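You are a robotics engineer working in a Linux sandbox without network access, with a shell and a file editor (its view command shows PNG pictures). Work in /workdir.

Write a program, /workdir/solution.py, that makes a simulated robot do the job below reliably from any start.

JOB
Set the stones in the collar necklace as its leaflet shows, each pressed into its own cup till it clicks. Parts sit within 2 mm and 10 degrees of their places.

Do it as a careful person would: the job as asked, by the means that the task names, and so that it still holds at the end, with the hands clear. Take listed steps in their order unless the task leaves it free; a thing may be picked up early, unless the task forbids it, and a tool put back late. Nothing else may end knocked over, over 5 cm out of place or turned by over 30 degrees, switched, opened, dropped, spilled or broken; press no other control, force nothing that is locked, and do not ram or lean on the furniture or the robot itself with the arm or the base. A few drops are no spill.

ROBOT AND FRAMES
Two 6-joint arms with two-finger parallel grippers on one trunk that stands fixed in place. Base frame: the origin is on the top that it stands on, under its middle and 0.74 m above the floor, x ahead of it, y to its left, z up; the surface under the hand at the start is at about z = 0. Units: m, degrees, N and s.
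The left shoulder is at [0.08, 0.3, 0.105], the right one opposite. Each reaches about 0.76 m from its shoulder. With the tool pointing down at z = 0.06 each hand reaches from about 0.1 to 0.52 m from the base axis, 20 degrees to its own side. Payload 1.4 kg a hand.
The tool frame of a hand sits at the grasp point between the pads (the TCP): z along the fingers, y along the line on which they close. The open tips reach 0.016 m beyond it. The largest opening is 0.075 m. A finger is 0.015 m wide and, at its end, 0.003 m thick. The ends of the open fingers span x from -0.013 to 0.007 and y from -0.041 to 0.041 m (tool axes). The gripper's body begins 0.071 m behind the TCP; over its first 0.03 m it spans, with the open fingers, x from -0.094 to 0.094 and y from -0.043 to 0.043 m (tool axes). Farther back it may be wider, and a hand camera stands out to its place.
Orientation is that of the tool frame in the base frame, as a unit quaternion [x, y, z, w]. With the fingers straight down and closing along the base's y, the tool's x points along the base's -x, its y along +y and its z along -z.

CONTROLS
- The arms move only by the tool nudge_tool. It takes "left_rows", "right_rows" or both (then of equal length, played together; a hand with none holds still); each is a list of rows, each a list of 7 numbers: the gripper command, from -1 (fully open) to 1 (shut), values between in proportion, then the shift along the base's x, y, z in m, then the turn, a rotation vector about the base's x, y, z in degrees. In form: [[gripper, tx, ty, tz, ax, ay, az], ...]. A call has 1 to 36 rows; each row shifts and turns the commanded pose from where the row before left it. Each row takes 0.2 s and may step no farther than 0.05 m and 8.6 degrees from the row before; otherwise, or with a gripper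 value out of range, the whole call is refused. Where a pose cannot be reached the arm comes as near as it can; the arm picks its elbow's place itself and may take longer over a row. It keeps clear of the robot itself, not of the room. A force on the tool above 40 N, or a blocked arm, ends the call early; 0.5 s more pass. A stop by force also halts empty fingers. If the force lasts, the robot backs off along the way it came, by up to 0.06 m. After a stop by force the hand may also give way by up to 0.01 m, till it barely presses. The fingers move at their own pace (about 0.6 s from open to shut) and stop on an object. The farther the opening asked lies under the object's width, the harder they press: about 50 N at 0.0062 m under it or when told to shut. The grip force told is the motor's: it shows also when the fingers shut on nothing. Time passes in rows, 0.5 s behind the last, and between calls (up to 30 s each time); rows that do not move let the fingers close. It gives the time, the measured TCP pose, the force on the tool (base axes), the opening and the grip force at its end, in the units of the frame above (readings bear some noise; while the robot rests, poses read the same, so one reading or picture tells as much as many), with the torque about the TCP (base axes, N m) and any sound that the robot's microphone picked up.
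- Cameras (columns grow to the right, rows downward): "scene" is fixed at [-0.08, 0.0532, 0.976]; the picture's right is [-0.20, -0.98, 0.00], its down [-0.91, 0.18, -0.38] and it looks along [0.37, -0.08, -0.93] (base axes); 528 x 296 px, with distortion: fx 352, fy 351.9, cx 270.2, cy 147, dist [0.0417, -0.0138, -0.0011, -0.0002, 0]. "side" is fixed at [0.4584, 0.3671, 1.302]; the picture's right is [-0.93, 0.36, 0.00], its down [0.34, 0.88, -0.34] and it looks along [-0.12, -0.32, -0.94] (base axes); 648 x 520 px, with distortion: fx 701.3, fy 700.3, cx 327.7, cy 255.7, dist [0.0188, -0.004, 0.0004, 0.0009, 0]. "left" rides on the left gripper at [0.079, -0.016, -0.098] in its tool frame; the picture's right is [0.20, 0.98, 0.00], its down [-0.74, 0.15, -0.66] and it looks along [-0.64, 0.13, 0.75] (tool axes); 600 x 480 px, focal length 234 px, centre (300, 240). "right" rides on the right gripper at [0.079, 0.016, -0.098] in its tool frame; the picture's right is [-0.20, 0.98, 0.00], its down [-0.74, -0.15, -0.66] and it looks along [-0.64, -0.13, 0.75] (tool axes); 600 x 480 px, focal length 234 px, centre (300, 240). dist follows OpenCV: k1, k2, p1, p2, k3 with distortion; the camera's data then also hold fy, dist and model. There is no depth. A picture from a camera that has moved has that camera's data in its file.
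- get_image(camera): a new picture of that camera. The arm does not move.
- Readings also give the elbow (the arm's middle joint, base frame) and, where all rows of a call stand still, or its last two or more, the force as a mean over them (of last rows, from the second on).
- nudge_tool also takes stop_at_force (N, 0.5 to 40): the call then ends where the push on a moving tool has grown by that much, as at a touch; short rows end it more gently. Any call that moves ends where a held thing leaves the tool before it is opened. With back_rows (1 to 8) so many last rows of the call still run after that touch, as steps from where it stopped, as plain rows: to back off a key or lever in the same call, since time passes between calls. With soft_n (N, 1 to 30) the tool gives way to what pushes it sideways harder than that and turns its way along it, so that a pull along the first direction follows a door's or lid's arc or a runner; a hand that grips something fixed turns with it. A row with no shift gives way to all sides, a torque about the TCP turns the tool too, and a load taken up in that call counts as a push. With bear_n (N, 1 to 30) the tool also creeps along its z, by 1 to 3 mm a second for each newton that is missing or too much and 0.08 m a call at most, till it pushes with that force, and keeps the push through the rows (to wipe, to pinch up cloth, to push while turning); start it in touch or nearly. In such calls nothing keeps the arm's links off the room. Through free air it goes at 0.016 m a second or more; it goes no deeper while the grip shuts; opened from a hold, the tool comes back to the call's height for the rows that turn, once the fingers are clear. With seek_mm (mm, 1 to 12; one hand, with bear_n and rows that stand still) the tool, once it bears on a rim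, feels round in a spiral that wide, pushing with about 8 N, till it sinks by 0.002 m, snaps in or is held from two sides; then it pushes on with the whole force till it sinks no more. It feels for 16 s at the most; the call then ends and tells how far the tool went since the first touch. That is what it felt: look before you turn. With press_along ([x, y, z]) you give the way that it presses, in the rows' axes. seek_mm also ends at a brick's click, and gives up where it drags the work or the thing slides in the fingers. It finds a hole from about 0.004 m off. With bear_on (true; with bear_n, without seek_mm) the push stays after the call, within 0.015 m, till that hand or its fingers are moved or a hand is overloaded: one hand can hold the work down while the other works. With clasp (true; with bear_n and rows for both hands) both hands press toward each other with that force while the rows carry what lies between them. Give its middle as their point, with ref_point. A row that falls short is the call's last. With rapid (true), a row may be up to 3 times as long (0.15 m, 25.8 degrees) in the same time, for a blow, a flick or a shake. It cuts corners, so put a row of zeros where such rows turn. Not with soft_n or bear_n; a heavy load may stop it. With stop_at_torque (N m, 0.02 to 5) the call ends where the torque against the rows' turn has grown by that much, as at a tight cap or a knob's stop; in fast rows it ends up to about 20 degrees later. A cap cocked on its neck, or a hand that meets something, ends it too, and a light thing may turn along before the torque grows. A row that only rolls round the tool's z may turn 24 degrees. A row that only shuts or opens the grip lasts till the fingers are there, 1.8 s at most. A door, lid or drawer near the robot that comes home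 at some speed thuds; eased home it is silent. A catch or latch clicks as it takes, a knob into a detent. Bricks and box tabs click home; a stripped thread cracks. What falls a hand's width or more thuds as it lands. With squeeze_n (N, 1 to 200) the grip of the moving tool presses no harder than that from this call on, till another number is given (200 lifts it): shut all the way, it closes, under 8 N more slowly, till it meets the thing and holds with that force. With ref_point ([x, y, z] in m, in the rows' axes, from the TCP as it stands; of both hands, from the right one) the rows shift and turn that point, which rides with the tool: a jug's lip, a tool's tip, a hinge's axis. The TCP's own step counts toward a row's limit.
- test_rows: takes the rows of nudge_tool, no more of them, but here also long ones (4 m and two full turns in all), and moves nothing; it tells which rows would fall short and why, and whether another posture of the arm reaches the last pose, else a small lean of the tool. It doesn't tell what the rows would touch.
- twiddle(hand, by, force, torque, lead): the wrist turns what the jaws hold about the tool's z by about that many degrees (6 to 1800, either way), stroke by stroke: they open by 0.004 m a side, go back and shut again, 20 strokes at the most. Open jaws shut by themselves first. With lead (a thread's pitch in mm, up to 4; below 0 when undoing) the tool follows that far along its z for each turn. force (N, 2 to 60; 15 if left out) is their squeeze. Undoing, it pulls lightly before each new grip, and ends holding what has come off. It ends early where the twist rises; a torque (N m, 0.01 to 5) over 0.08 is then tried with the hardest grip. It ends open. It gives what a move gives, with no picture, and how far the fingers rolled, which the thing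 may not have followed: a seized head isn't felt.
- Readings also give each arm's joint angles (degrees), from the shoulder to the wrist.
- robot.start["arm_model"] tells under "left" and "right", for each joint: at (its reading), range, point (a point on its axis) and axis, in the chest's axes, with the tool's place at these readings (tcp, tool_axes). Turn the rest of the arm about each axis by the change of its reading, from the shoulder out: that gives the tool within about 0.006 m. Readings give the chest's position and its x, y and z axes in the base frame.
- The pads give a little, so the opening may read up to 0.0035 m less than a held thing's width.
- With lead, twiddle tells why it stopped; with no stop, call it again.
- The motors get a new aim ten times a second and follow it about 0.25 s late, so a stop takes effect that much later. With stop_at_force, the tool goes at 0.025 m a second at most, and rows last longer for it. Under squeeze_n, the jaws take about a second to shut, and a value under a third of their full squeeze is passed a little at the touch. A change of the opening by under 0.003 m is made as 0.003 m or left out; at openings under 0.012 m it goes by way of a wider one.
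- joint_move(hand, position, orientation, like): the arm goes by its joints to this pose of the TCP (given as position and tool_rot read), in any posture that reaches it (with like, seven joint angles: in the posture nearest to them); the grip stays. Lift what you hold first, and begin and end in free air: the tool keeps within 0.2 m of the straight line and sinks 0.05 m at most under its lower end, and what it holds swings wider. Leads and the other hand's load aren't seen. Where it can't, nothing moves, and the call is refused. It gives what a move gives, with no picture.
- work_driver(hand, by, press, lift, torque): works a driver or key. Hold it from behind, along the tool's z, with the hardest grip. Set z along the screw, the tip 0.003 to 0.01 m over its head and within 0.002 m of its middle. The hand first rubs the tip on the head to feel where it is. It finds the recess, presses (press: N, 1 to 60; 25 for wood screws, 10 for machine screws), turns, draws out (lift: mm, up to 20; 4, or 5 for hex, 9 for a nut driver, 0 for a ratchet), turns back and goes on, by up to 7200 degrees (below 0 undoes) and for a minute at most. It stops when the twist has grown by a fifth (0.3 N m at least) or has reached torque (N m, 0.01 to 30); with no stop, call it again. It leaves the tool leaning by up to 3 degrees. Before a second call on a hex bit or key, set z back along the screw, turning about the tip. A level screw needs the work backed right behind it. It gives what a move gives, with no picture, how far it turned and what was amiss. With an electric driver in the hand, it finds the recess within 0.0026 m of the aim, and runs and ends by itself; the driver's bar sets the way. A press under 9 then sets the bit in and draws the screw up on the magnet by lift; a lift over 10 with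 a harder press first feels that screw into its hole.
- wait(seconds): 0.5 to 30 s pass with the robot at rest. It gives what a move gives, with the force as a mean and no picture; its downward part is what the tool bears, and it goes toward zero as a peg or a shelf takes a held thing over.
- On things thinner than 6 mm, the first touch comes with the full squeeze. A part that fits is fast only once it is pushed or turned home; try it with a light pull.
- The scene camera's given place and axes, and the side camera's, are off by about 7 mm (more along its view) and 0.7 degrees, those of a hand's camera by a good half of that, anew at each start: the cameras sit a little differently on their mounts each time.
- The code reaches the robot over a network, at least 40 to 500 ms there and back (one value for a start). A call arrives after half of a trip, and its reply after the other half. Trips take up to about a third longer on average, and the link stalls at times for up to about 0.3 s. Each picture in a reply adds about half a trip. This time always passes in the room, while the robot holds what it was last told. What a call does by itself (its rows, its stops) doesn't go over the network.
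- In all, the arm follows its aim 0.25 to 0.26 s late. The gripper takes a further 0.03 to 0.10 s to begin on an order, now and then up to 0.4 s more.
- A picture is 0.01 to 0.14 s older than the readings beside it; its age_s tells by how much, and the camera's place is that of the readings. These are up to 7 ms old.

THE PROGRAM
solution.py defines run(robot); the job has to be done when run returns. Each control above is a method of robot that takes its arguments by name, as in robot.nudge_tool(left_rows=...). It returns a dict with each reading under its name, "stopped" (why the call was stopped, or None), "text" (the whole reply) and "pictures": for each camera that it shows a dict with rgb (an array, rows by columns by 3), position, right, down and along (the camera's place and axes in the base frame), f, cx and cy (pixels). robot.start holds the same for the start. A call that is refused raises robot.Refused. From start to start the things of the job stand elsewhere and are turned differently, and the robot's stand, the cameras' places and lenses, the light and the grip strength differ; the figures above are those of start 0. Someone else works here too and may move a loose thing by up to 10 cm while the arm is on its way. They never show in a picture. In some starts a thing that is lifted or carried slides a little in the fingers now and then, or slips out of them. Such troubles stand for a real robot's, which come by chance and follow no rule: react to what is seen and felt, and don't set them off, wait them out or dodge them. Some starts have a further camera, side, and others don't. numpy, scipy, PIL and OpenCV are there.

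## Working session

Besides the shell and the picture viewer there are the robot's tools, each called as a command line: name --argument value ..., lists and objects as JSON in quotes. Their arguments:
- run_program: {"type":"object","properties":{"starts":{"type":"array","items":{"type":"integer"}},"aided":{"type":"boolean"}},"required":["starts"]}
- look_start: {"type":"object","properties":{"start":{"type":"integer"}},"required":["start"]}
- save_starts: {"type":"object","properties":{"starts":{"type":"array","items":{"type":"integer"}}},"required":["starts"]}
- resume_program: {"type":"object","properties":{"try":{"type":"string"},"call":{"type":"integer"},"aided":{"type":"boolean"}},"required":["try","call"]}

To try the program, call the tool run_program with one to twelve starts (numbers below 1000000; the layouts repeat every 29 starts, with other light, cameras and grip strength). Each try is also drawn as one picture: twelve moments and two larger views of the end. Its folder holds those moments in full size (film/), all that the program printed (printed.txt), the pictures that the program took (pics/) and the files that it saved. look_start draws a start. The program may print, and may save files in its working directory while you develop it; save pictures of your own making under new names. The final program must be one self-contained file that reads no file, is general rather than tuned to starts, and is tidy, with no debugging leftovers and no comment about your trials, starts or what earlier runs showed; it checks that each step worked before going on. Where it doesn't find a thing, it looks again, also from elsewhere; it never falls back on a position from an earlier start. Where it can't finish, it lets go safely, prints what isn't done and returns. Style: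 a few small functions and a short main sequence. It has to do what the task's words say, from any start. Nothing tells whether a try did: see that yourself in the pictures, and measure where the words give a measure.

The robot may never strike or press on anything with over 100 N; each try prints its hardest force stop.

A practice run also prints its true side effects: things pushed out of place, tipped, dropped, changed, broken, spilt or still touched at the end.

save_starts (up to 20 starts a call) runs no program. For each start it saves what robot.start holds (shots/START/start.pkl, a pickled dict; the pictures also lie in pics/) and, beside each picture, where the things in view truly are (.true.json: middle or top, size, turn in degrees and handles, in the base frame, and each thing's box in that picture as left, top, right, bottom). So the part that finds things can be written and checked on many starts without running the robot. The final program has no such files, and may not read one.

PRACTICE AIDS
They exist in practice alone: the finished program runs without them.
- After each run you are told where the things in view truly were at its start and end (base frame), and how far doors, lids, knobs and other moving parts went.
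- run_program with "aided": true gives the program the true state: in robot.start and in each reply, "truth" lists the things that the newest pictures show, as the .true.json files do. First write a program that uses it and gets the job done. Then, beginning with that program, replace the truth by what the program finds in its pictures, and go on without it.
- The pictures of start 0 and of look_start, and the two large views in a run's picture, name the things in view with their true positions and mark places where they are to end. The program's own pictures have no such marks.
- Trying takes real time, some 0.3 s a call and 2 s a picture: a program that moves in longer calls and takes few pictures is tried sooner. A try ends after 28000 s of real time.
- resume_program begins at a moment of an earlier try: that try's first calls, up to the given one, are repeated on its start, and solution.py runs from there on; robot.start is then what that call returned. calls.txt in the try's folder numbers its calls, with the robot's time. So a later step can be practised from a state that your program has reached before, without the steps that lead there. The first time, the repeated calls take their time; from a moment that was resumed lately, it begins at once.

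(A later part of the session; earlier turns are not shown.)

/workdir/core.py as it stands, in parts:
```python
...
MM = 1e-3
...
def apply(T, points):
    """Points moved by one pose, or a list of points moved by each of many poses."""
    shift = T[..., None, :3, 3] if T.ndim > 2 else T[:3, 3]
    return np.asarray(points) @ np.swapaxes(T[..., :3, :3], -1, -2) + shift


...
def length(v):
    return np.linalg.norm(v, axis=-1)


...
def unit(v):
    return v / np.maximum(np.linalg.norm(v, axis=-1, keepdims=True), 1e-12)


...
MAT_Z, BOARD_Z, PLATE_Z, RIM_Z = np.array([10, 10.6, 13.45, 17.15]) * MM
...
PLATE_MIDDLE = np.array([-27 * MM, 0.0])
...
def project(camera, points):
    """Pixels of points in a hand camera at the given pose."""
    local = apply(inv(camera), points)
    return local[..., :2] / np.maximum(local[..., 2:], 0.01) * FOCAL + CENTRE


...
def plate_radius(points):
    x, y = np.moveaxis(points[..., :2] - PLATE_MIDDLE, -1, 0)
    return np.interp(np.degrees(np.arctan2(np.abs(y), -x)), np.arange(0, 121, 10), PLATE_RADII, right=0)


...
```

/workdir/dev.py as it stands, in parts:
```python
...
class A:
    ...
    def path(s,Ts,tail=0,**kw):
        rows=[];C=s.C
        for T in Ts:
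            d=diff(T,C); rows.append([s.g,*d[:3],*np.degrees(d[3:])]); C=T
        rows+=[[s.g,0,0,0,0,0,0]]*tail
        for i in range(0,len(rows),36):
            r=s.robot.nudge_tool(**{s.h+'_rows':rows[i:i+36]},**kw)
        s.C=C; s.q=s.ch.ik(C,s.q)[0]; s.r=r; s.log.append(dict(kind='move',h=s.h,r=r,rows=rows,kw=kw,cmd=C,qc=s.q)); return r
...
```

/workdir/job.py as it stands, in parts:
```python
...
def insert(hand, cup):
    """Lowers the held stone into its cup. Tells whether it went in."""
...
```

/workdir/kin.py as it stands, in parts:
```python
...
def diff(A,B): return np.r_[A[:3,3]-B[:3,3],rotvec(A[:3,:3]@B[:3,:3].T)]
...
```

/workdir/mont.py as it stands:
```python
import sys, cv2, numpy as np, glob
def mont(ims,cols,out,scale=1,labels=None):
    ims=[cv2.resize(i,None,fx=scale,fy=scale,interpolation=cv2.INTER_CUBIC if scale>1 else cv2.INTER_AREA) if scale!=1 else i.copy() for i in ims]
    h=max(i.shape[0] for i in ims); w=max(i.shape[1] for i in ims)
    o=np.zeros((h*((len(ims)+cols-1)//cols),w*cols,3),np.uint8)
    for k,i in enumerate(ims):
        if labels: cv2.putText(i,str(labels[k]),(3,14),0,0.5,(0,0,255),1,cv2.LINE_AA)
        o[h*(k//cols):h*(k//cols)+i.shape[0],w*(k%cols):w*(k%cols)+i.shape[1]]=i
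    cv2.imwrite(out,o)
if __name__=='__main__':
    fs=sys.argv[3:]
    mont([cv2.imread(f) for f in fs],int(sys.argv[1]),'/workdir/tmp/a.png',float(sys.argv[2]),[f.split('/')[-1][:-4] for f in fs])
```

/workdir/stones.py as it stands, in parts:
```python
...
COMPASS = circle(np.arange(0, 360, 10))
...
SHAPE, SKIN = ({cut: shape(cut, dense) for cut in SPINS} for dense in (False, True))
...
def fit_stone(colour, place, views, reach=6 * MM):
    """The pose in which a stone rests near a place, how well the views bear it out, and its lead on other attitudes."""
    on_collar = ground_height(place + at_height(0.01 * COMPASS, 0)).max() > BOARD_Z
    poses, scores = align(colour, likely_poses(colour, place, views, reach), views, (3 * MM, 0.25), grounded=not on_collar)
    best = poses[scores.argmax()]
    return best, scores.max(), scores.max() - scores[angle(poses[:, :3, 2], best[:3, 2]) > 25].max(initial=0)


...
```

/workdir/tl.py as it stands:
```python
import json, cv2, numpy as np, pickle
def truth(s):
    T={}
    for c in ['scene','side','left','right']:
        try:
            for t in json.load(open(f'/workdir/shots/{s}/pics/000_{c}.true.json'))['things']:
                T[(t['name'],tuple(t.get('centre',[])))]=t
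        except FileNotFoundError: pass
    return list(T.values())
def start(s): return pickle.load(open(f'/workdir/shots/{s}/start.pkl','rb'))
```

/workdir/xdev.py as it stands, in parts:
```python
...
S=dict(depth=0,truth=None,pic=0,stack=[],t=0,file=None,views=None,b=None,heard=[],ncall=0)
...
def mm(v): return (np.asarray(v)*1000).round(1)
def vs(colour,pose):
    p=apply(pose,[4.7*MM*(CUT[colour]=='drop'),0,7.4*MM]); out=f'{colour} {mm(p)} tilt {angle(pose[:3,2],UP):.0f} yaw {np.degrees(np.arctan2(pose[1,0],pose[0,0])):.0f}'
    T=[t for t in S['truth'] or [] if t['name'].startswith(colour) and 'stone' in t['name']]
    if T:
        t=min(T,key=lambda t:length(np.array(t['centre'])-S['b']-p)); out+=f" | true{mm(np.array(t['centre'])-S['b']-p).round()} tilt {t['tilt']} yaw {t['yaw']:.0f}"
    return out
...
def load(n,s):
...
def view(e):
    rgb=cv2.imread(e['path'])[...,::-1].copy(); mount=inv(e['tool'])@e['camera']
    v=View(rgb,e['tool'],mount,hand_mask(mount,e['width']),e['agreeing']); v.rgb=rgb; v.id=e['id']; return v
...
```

```bash
cd /workdir && cut -c1-230 runs/016_start2/log.txt | sed -n 111,221p
```

```text
   532 #256      check_hold: True 96 267 held [-0.4 -0.1 13.5] axis [-0.36, 0.0, -0.93] F [1.6, 0.4, 3.0] base [-9.5 27.8 15.4] red [-8.3 30.3 22.3] tilt 22 yaw 60 | true[ 0. -1. -0.] tilt 1 yaw 89
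   533 #257    insert: True
   537 #259    let_go: red [-8.4 29.8 21.9] tilt 22 slant 1
   537 #259  advance ======== red [-9.8 30.5]
   548 #265      fit_stone: [(97, 182), (98, 391), (99, 402)] score 0.41 lead 0.00 match 0.51 red [-8.4 29.8 22.6] tilt 16 yaw -6 | true[ 0. -1. -1.] tilt 0 yaw 89
   558 #269      fit_stone: [(97, 182), (98, 391), (99, 402), (100, 266), (101, 345)] score 0.44 lead 0.03 match 0.54 red [-8.9 29.4 22.1] tilt 15 yaw 179 | true[ 1. -0. -0.] tilt 0 yaw 89
   558 #269    inspect: left True
   558 #269    plan_grasp: reach 0.42 slant 5 lean 0 w 15.9 tip [-0.   0.   5.4] q [39. 37. 76. 67. 91. 60.]
   563 #271      still_there: True 102 344 red [-8.8 29.  22. ] tilt 15 yaw 179 | true[ 1. -0. -0.] tilt 0 yaw 89
   568 #273        look 103 328 err [-1.1 -0.8 -0.1] [-0.4  0.1  0.6] lag [ 0.  -0.3  0.5 -0.4 -0.3  0.6]
   572 #275        look 104 326 err [ 0.  -1.   1.2] [-0.4 -0.2  0.3] lag [ 0.1 -0.5  0.5 -0.5 -0.2  0.6]
   576 #277        look 105 323 err [-0.9  0.   0.6] [-0.1 -0.   0.2] lag [ 0.1 -0.6  0.6 -0.3 -0.2  0.6]
   581 #279    pick: True width 0.0143 held [ 1.1  0.  13.1]
   581 #279    put_down 
   588 #282        look 106 186 err [-1.4  0.8 -2.1] [0.3 0.1 0.9] lag [ 0.  -0.4  0.8 -0.4  0.1  1. ]
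   592 #284        look 107 187 err [-1.3  0.8 -2.1] [0.5 0.3 0.3] lag [ 0.1 -0.1  0.9 -0.5  0.3  0.8]
   596 #286        look 108 186 err [-1.3  0.9 -2. ] [0.6 0.3 0.1] lag [ 0.1 -0.1  1.1 -0.5  0.5  0.8]
   600 #288        look 109 185 err [-1.2  1.  -2. ] [ 0.7  0.4 -0. ] lag [ 0.2  0.1  1.1 -0.4  0.7  0.7]
   605 #290        look 110 185 err [-1.1  1.2 -2. ] [0.7 0.3 0. ] lag [ 0.1  0.1  1.2 -0.5  0.8  0.8]
   609 #292      let_go: red [-79.  138.5  18.6] tilt 1 slant 10
   609 #292  advance ======== purple [-47.7  37.8]
   621 #298      fit_stone: [(111, 58), (112, 194), (113, 286)] score 0.57 lead 0.23 match 0.98 purple [ 20.8 142.8  18.1] tilt 0 yaw 64 | true[ 0.  0. -1.] tilt 0 yaw -26
   621 #298    inspect: left True
   621 #298    plan_grasp: reach 0.37 slant 5 lean -0 w 17.0 tip [-2.1 -2.1  5.7] q [ 30.  29.  89.  60.  84. -41.]
   626 #300      still_there: True 114 377 purple [ 21.3 142.8  18.1] tilt 0 yaw 64 | true[-0.  0. -1.] tilt 0 yaw -26
   630 #302        look 115 261 err [-1.7 -1.6  0.6] [-0.   0.4  0.5] lag [ 0.2  0.2 -0.4  0.5 -0.3  0.8]
   635 #304        look 116 259 err [-0.  -0.6  1.6] [-0.  -0.   0.1] lag [ 0.2 -0.1 -0.4  0.5 -0.2  0.6]
   639 #306        look 117 268 err [ 0.3 -0.   0.9] [ 0.  -0.1  0.1] lag [ 0.2 -0.1 -0.5  0.6 -0.1  0.6]
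   644 #308    pick: True width 0.0159 held [ 2.6  0.  12.9]
   644 #308    insert cup [-47.7  37.8  14.3] collar [ 1.4 -0.7]
   644 #308    insert: False
   644 #308    put_down 
   650 #311        look 118 231 err [-1.2  1.6 -0.8] [0.1 0.3 0.8] lag [-0.1 -0.   0.2  0.2 -0.2  0.5]
   654 #313      let_go: purple [-17.9 219.5  17.7] tilt 0 slant 4
   654 #313  advance ======== purple [-47.7  37.8]
   665 #319      fit_stone: [(119, 48), (120, 42), (121, 50)] score 0.58 lead 0.24 match 0.97 purple [-19.2 218.5  18.2] tilt 1 yaw 4 | true[ 0.  0. -1.] tilt 0 yaw 4
   665 #319    inspect: left True
   665 #319    plan_grasp: reach 0.31 slant 1 lean -0 w 17.0 tip [-0.   0.   5.4] q [ 11.  15. 110.  57.  88.  61.]
   669 #321      still_there: True 122 59 purple [-19.2 219.1  18.2] tilt 1 yaw 4 | true[ 0. -0. -1.] tilt 0 yaw 4
   674 #323        look 123 49 err [-1.  -1.7  1.6] [-0.2 -0.5  0.3] lag [ 0.2 -0.7  0.5 -0.3 -0.1  0.6]
   678 #325        look 124 49 err [-0.7 -1.   1.1] [-0.2 -0.1  0.2] lag [ 0.2 -0.7  0.4 -0.  -0.2  0.7]
   682 #327        look 125 50 err [-0.9 -0.1  0.6] [-0.2 -0.3  0.2] lag [ 0.2 -1.   0.7 -0.2 -0.2  0.6]
   687 #329    pick: True width 0.0159 held [ 0.6 -0.  13.2]
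   687 #329    insert cup [-47.7  37.8  14.3] collar [ 1.5 -0.7]
   693 #331      check_hold: True 126 310 held [ 0.7 -0.  13.4] axis [-0.01, 0.0, -1.0] F [-2.6, 3.7, -1.3] base [-42.6  41.1  38.4] purple [-42.7  41.1  45.8] tilt 1 yaw -179 | true[-0. -0. -1.] tilt 1 yaw -179
   698 #333        look 127 334 err [-1.5 -0.7  2.6] [0.2 0.1 0.6] lag [ 0.3  0.1 -0.7  1.   0.   0.9]
   702 #335        look 128 324 err [-0.7 -1.5  1.6] [-0.1 -0.   0. ] lag [ 0.3 -0.  -0.7  0.8 -0.   0.6]
   707 #337        look 129 339 err [-0.5 -0.3 -0. ] [-0.1  0.   0.1] lag [ 0.3 -0.  -0.6  0.8 -0.   0.7]
   712 #339      check_hold: True 130 331 held [ 1.5 -0.1 13.1] axis [-0.0, 0.01, -1.0] F [1.3, -2.4, 3.3] base [-45.6  37.5  15.2] purple [-45.5  37.6  22.6] tilt 1 yaw -180 | true[-0. -1. -1.] tilt 0 yaw 180
   713 #340    insert: True
   717 #342    let_go: purple [-45.2  37.8  22.7] tilt 1 slant 1
   717 #342  advance ======== purple [-47.7  37.8]
   728 #348      fit_stone: [(131, 378), (132, 393), (133, 339)] score 0.53 lead 0.01 match 0.58 purple [-45.8  36.8  22.4] tilt 2 yaw -90 | true[-0. -1. -0.] tilt 0 yaw 180
   736 #352      fit_stone: [(131, 378), (132, 393), (133, 339), (134, 211), (135, 348)] score 0.55 lead 0.01 match 0.58 purple [-45.8  36.8  22.5] tilt 1 yaw 179 | true[-0. -1. -0.] tilt 0 yaw 180
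   736 #352    inspect: left True
   744 #355        look 136 296 err [-3.1 -1.4  1. ] [-0.1  0.3  0.3] lag [ 0.3  0.  -0.1  0.4 -0.3  0.7]
   748 #357        look 137 283 err [ 0.2 -0.7  2.6] [-0.2 -0.   0.2] lag [ 0.2 -0.1 -0.5  0.6 -0.2  0.6]
   752 #359        look 138 280 err [ 0.1 -0.4  0.8] [-0.1  0.1  0.1] lag [ 0.2 -0.  -0.7  0.7 -0.3  0.6]
   756 #360      bear 8 [3.71, -4.02, 7.2] [0.3137, 0.0233, 0.0456]
   759 #361      HEARD snap
   759 #361      bear 17 [3.25, -4.32, 15.43] [0.3138, 0.0231, 0.0436]
   761 #363    press: True
   761 #363  advance ======== pink [-99.   0.]
   780 #373      fit_stone: [(139, 217), (140, 138), (141, 67)] score 0.38 lead 0.08 match 0.91 pink [-165.2  -43.7    7.2] tilt 88 yaw 126 | true[ 0. -0. -0.] tilt 90 yaw 126
   790 #379      fit_stone: [(139, 217), (140, 138), (141, 67), (142, 97), (143, 64)] score 0.38 lead 0.05 match 0.87 pink [-165.3  -43.6    7.3] tilt 91 yaw 125 | true[ 0. -0. -0.] tilt 90 yaw 126
   790 #379    inspect: right True
   790 #380    plan_grasp: reach 0.27 slant 31 lean -1 w 25.6 tip [ 3.9 -0.2  4.4] q [ 69. -12. 141.  22. 108.  23.]
   797 #382      still_there: True 144 25 pink [-164.5  -42.8    7.3] tilt 91 yaw 125 | true[-0. -1. -0.] tilt 90 yaw 126
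   802 #384        look 145 0 err [ 0.9 -0.6  0.4] [ 0.1 -0.1 -0.2] lag [-0.2 -0.1  0.   0.  -0.  -0.1]
   808 #387    pick: False width 0.0332 
   808 #387  advance ======== pink [-99.   0.]
   824 #395      fit_stone: [(146, 76), (147, 90), (148, 242)] score 0.36 lead 0.06 match 0.87 pink [-165.   -35.8    7.4] tilt 90 yaw 130 | true[ 0. -0. -0.] tilt 90 yaw 130
   832 #400      fit_stone: [(146, 76), (147, 90), (148, 242), (149, 111), (150, 154)] score 0.39 lead 0.05 match 0.88 pink [-164.9  -35.9    7.5] tilt 90 yaw 130 | true[-0. -0. -0.] tilt 90 yaw 130
   832 #400    inspect: right True
   832 #401    plan_grasp: reach 0.28 slant 40 lean -1 w 25.6 tip [ 3.  -1.7  5.4] q [ 72. -17. 148.  12. 111.  20.]
   836 #403      still_there: True 151 0 pink [-165.6  -36.1    7.4] tilt 90 yaw 130 | true[ 1.  0. -0.] tilt 90 yaw 130
   841 #405        look 152 0 err [ 0.3 -0.8  0.2] [ 0.1 -0.  -0. ] lag [-0.1 -0.3  0.2 -0.1 -0.  -0.1]
   847 #408    pick: False width 0.034 
   847 #408  advance ======== pink [-99.   0.]
   859 #416      fit_stone: [(153, 94), (154, 92), (155, 158)] score 0.35 lead 0.03 match 0.81 pink [-162.7  -28.4    7.2] tilt 92 yaw 123 | true[ 1.  0. -0.] tilt 90 yaw 122
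   867 #420      fit_stone: [(153, 94), (154, 92), (155, 158), (156, 200), (157, 93)] score 0.37 lead 0.05 match 0.89 pink [-162.6  -28.4    7.3] tilt 91 yaw 124 | true[ 1.  0. -0.] tilt 90 yaw 122
   867 #420    inspect: right True
   867 #420    plan_grasp: reach 0.29 slant 26 lean 14 w 22.6 tip [ 1.4 -1.4  5.4] q [ 56.  -7. 136.  24.  85.  20.]
   873 #422      still_there: True 158 93 pink [-161.6  -28.3    7.4] tilt 91 yaw 124 | true[-0.  0. -0.] tilt 90 yaw 122
   878 #424        look 159 37 err [-0.7 -0.1  0.8] [0.2 0.1 0.1] lag [-0.2 -0.3  0.1  0.1 -0.1 -0.1]
   883 #427    pick: False width 0.0311 
   883 #427  advance ======== pink [-99.   0.]
   897 #435      fit_stone: [(160, 98), (161, 86), (162, 174)] score 0.34 lead 0.06 match 0.88 pink [-162.8  -27.5    7.4] tilt 90 yaw 127 | true[-0. -0. -0.] tilt 90 yaw 124
   908 #439      fit_stone: [(160, 98), (161, 86), (162, 174), (163, 271), (164, 194)] score 0.38 lead 0.05 match 0.77 pink [-163.1  -27.5    7.4] tilt 90 yaw 125 | true[ 0. -0. -0.] tilt 90 yaw 124
   908 #439    inspect: right True
   908 #440    plan_grasp: reach 0.29 slant 40 lean -2 w 25.6 tip [ 3.  -1.7  5.4] q [ 74. -13. 145.  13. 116.  26.]
   912 #442      still_there: True 165 0 pink [-163.3  -27.1    7.4] tilt 90 yaw 125 | true[ 0. -1. -0.] tilt 90 yaw 124
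   917 #444        look 166 0 err [ 0.5 -0.3  0.3] [ 0.  -0.2 -0.1] lag [-0.  -0.1  0.1 -0.   0.2 -0. ]
   922 #447    pick: False width 0.034 
   922 #447  advance ======== pink [-99.   0.]
   938 #456      fit_stone: [(167, 96), (168, 95), (169, 242)] score 0.36 lead 0.08 match 0.91 pink [-160.5  -18.7    7.2] tilt 91 yaw 119 | true[ 0. -0. -0.] tilt 90 yaw 118
   947 #460      fit_stone: [(167, 96), (168, 95), (169, 242), (170, 109), (171, 193)] score 0.38 lead 0.06 match 0.91 pink [-160.4  -18.7    7.3] tilt 91 yaw 119 | true[ 0. -0. -0.] tilt 90 yaw 118
   947 #460    inspect: right True
   947 #461    plan_grasp: reach 0.30 slant 36 lean -1 w 25.6 tip [ 3.8 -0.3  4.3] q [ 73.  -7. 138.  19. 115.  32.]
   951 #463      still_there: True 172 0 pink [-160.8  -17.8    7.3] tilt 91 yaw 119 | true[ 1. -1. -0.] tilt 90 yaw 118
   956 #465        look 173 0 err [0.6 0.3 0.6] [ 0.1 -0.2 -0.2] lag [ 0.  -0.  -0.1  0.1  0.2  0.1]
   962 #468    pick: False width 0.034 
   962 #468  advance ======== pink [-99.   0.]
   977 #476      fit_stone: [(174, 107), (175, 79), (176, 238)] score 0.37 lead 0.09 match 0.90 pink [-160.2  -12.7    7.2] tilt 91 yaw 120 | true[ 0. -0. -0.] tilt 90 yaw 118
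   986 #480      fit_stone: [(174, 107), (175, 79), (176, 238), (177, 100), (178, 227)] score 0.37 lead 0.07 match 0.90 pink [-160.2  -12.7    7.3] tilt 90 yaw 120 | true[ 0. -0. -0.] tilt 90 yaw 118
   986 #480    inspect: right True
   986 #481    plan_grasp: reach 0.30 slant 40 lean 0 w 25.6 tip [ 3.  -1.7  5.4] q [ 75.  -9. 142.  14. 118.  32.]
   990 #483      still_there: True 179 0 pink [-159.8  -12.2    7.5] tilt 90 yaw 120 | true[-0. -1. -0.] tilt 90 yaw 118
   995 #485        look 180 0 err [ 0.2 -0.9  0.8] [-0.  -0.2 -0.2] lag [ 0.1 -0.2  0.   0.3  0.3  0.2]
   999 #487        look 181 0 err [-0.2 -0.3  0.5] [-0.1  0.1  0. ] lag [-0.1 -0.3 -0.1  0.5 -0.   0. ]
  1005 #490    pick: False width 0.034 
```

```bash
cd /workdir && ls runs/016_start2 | head; sed -n 383,389p runs/016_start2/calls.txt | cut -c1-400; cat tmp/vv.py tmp/pl.py
```

```text
calls.txt
film
film.png
log.txt
pics
printed.txt
solution.py
views.pkl
383 802.0 s nudge_tool
384 802.2 s get_image
385 804.3 s nudge_tool
386 806.0 s nudge_tool
387 807.7 s nudge_tool
388 809.7 s nudge_tool
389 809.9 s get_image
import sys; sys.path.insert(0,'/workdir')
from xdev import *
from mont import mont
V,E=load(int(sys.argv[1]),int(sys.argv[2])); ids=[int(a) for a in sys.argv[3].split(',')]
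crop=len(sys.argv)>4
ims=[cv2.imread(V[i]['path']) for i in ids]
if crop: ims=[cv2.resize(i[130:330,200:420],None,fx=2,fy=2,interpolation=cv2.INTER_CUBIC) for i in ims]
mont(ims,3 if not crop else 4,'tmp/a.png',1 if crop else 0.8,ids)
import sys; sys.path.insert(0,'/workdir')
from job import *
import time, json
from tl import truth,start
np.set_printoptions(linewidth=200,suppress=True,precision=1)
B={int(k):np.array(v) for k,v in json.load(open('/workdir/tmp/boards.json')).items()}
class Mock:
    Refused=RuntimeError
    def __init__(s,st): s.start=st
    def test_rows(s,**k): return dict(text='ok')
def mk(t,s):
    c=t['name'].split()[0]; cut=CUT[c]; p=np.array(t['centre'])-B[s]
    spin=dict(round=0,square=45,oval=90,drop=60)[cut] if 10<t['tilt']<170 else 0
    R=Rotation.from_euler('ZYZ',[t['yaw'],t['tilt'],spin],degrees=True).as_matrix()
    if 10<t['tilt']<60:
        ex=np.abs(p[:2])-BOARD_HALF; k=np.argmax(ex); R=Rotation.from_euler('ZYZ',[np.degrees(np.arctan2(*(np.eye(2)[k]*np.sign(p[k]))[::-1])),t['tilt'],spin],degrees=True).as_matrix()
    T=frame(R,p)@frame(p=-MIDDLE[cut])
    if not 10<t['tilt']<60: T[2,3]+=ground_height(p)-apply(T,SHAPE[cut])[:,2].min()
    return Stone(c,T)
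for s in map(int,sys.argv[1].split(',')):
    st=start(s); job=Job(Mock(st))
    for h in job.hands:
        h.calibration.nominal_base=inv(frame(p=B[s])); h.aim=h.q=PARKED
    job.stones+=[mk(t,s) for t in truth(s) if 'stone' in t['name']]
    out=[]
    for cup in job.cups:
        stone=job.loose(cup)[0]; t0=time.time(); res='NONE'
        for h in job.handiest(stone.middle(),cup.place):
            plan=plan_grasp(h,stone,cup)
            if plan:
                hold,w,path=plan; T=stone.pose@hold
                job.stones.remove(stone)
                ce=cup.effort(h,hold[None],[w+2*GAP]).min(); P,c=rightings(stone.cut,hold[None],np.array([w+2*GAP])); k=c[0].argmin()
                job.stones.append(stone)
                res=f"{h.side[0]} r{h.reach(stone.middle()):.2f} sl{angle(T[:3,2],-UP):.0f} ln{np.degrees(np.arcsin(T[2,1])):.0f} w{w*1e3:.0f} tip{apply(hold,TIP*UP)[2]*1e3:.1f} e{h.effort(T[None],w+2*GAP,stone)[0]:.0f} "+(f'cup{ce:.0f}' if stone.tilt()<10 else f'->{angle((P[0,k]@inv(hold))[:3,2],UP):.0f}')
                break
        if len(sys.argv)>2 or stone.tilt()>10 or 'inf' in res or 'NONE' in res: out.append(f'{cup.colour[:2]}{stone.tilt():.0f} {res} {time.time()-t0:.1f}s')
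        stone.pose=cup.seats[0]; cup.stone=stone
    print(s,' | '.join(out))
```

```bash
cd /workdir && cp job.py job_v1.py && cp stones.py stones_v1.py && cp hand.py hand_v1.py && cat > tmp/t1.py <<'EOF'
import sys; sys.path.insert(0,'/workdir')
from xdev import *
import stones as ST
V,E=load(16,2)
for i in (37,68,96,130):
    e=V[i]; print(i, mm((e['tool']@e['held'][1])[:3,3]))
def clamp_outlines(cut, poses, camera, count=44):
    corners = apply(poses, SHAPE[cut])
    over = length(corners[..., :2] - PLATE_MIDDLE) < plate_radius(corners)
    corners[..., 2] = np.maximum(corners[..., 2], over * RIM_Z)
    pixels = project(camera, corners)
    order = np.argmax(pixels @ COMPASS.T, 1)[:, np.r_[:len(COMPASS), 0]]
    each = np.arange(len(poses))[:, None]
    corners, sides = corners[each, order], np.diff(pixels[each, order], axis=1)
    ends = np.cumsum(length(sides), 1)
    along = (np.arange(count) + 0.5) / count * ends[:, -1:]
    k = (ends[:, None] < along[..., None]).sum(2)
    back = (ends[each, k] - along) / length(sides[each, k])
    points = corners[each, k + 1] + back[..., None] * (corners[each, k] - corners[each, k + 1])
    return points, unit(sides[each, k])[..., ::-1] * [1, -1]
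for mode in (0,1):
    if mode: ST.outlines=clamp_outlines
    for f in E:
        if f['kind']=='fit' and f['views'][0] in (38,69,97,131):
            vs_=[view(V[i]) for i in f['views']]; S['truth']=f['truth']; S['b']=f['b']
            r=fit_stone(f['colour'],f['place'],vs_,12*MM)
            print(mode,f['views'],f'{r[1]:.2f} {r[2]:.2f}',vs(f['colour'],r[0]), mm(r[0][:3,3]))
EOF
python tmp/t1.py
```

```text
37 [-15.7  -0.3  14.4]
68 [-9.1 29.6 14.9]
96 [-8.7 29.2 15. ]
130 [-46.1  36.9  14.9]
0 [38, 39, 40] 0.49 0.01 teal [-15.1  -0.1  22.8] tilt 4 yaw 149 | true[ 0. -1. -1.] tilt 0 yaw 71 [-14.9  -0.5  15.4]
0 [38, 39, 40, 41, 42] 0.49 0.04 teal [-14.9  -0.3  22.8] tilt 4 yaw -54 | true[-0. -1. -1.] tilt 0 yaw 71 [-15.4  -0.2  15.4]
0 [69, 70, 71] 0.45 0.02 red [-8.7 31.4 20.7] tilt 80 yaw 45 | true[-0. -1.  1.] tilt 0 yaw -175 [-13.1  25.6  19.4]
0 [69, 70, 71, 72, 73] 0.46 0.03 red [-9.7 29.7 22. ] tilt 14 yaw 180 | true[1. 0. 0.] tilt 0 yaw -175 [-8.  29.8 14.8]
0 [97, 98, 99] 0.41 0.00 red [-8.4 29.8 22.6] tilt 16 yaw -6 | true[ 0. -1. -1.] tilt 0 yaw 89 [-10.3  29.3  15.5]
0 [97, 98, 99, 100, 101] 0.44 0.03 red [-8.9 29.4 22.1] tilt 15 yaw 179 | true[ 1. -0. -0.] tilt 0 yaw 89 [-7.1 30.  14.9]
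0 [131, 132, 133] 0.53 0.01 purple [-45.8  36.8  22.4] tilt 2 yaw -90 | true[-0. -1. -0.] tilt 0 yaw 180 [-45.7  37.   15. ]
0 [131, 132, 133, 134, 135] 0.55 0.01 purple [-45.8  36.8  22.5] tilt 1 yaw 179 | true[-0. -1. -0.] tilt 0 yaw 180 [-45.7  36.9  15.1]
1 [38, 39, 40] 0.49 0.01 teal [-15.1  -0.1  22.8] tilt 4 yaw 149 | true[ 0. -1. -1.] tilt 0 yaw 71 [-14.9  -0.5  15.4]
1 [38, 39, 40, 41, 42] 0.49 0.04 teal [-14.9  -0.3  22.8] tilt 4 yaw -54 | true[-0. -1. -1.] tilt 0 yaw 71 [-15.4  -0.2  15.4]
1 [69, 70, 71] 0.44 0.00 red [-9.9 30.  21.8] tilt 6 yaw 8 | true[1. 0. 0.] tilt 0 yaw -175 [-10.6  30.1  14.5]
1 [69, 70, 71, 72, 73] 0.45 0.03 red [-10.1  30.2  19. ] tilt 166 yaw -39 | true[ 1. -0.  3.] tilt 0 yaw -175 [-8.6 29.4 26.2]
1 [97, 98, 99] 0.43 0.02 red [-9.5 29.6 18.7] tilt 170 yaw -68 | true[ 2. -1.  3.] tilt 0 yaw 89 [-8.2 29.3 25.9]
1 [97, 98, 99, 100, 101] 0.46 0.01 red [-8.9 29.3 22.1] tilt 12 yaw -55 | true[ 1. -0. -0.] tilt 0 yaw 89 [-9.4 30.7 14.9]
1 [131, 132, 133] 0.44 0.01 purple [-46.4  36.7  18.1] tilt 180 yaw 179 | true[ 0. -1.  4.] tilt 0 yaw 180 [-46.3  36.7  25.5]
1 [131, 132, 133, 134, 135] 0.45 0.01 purple [-46.2  36.8  22.5] tilt 4 yaw 89 | true[ 0. -1. -0.] tilt 0 yaw 180 [-46.2  36.3  15.1]
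```

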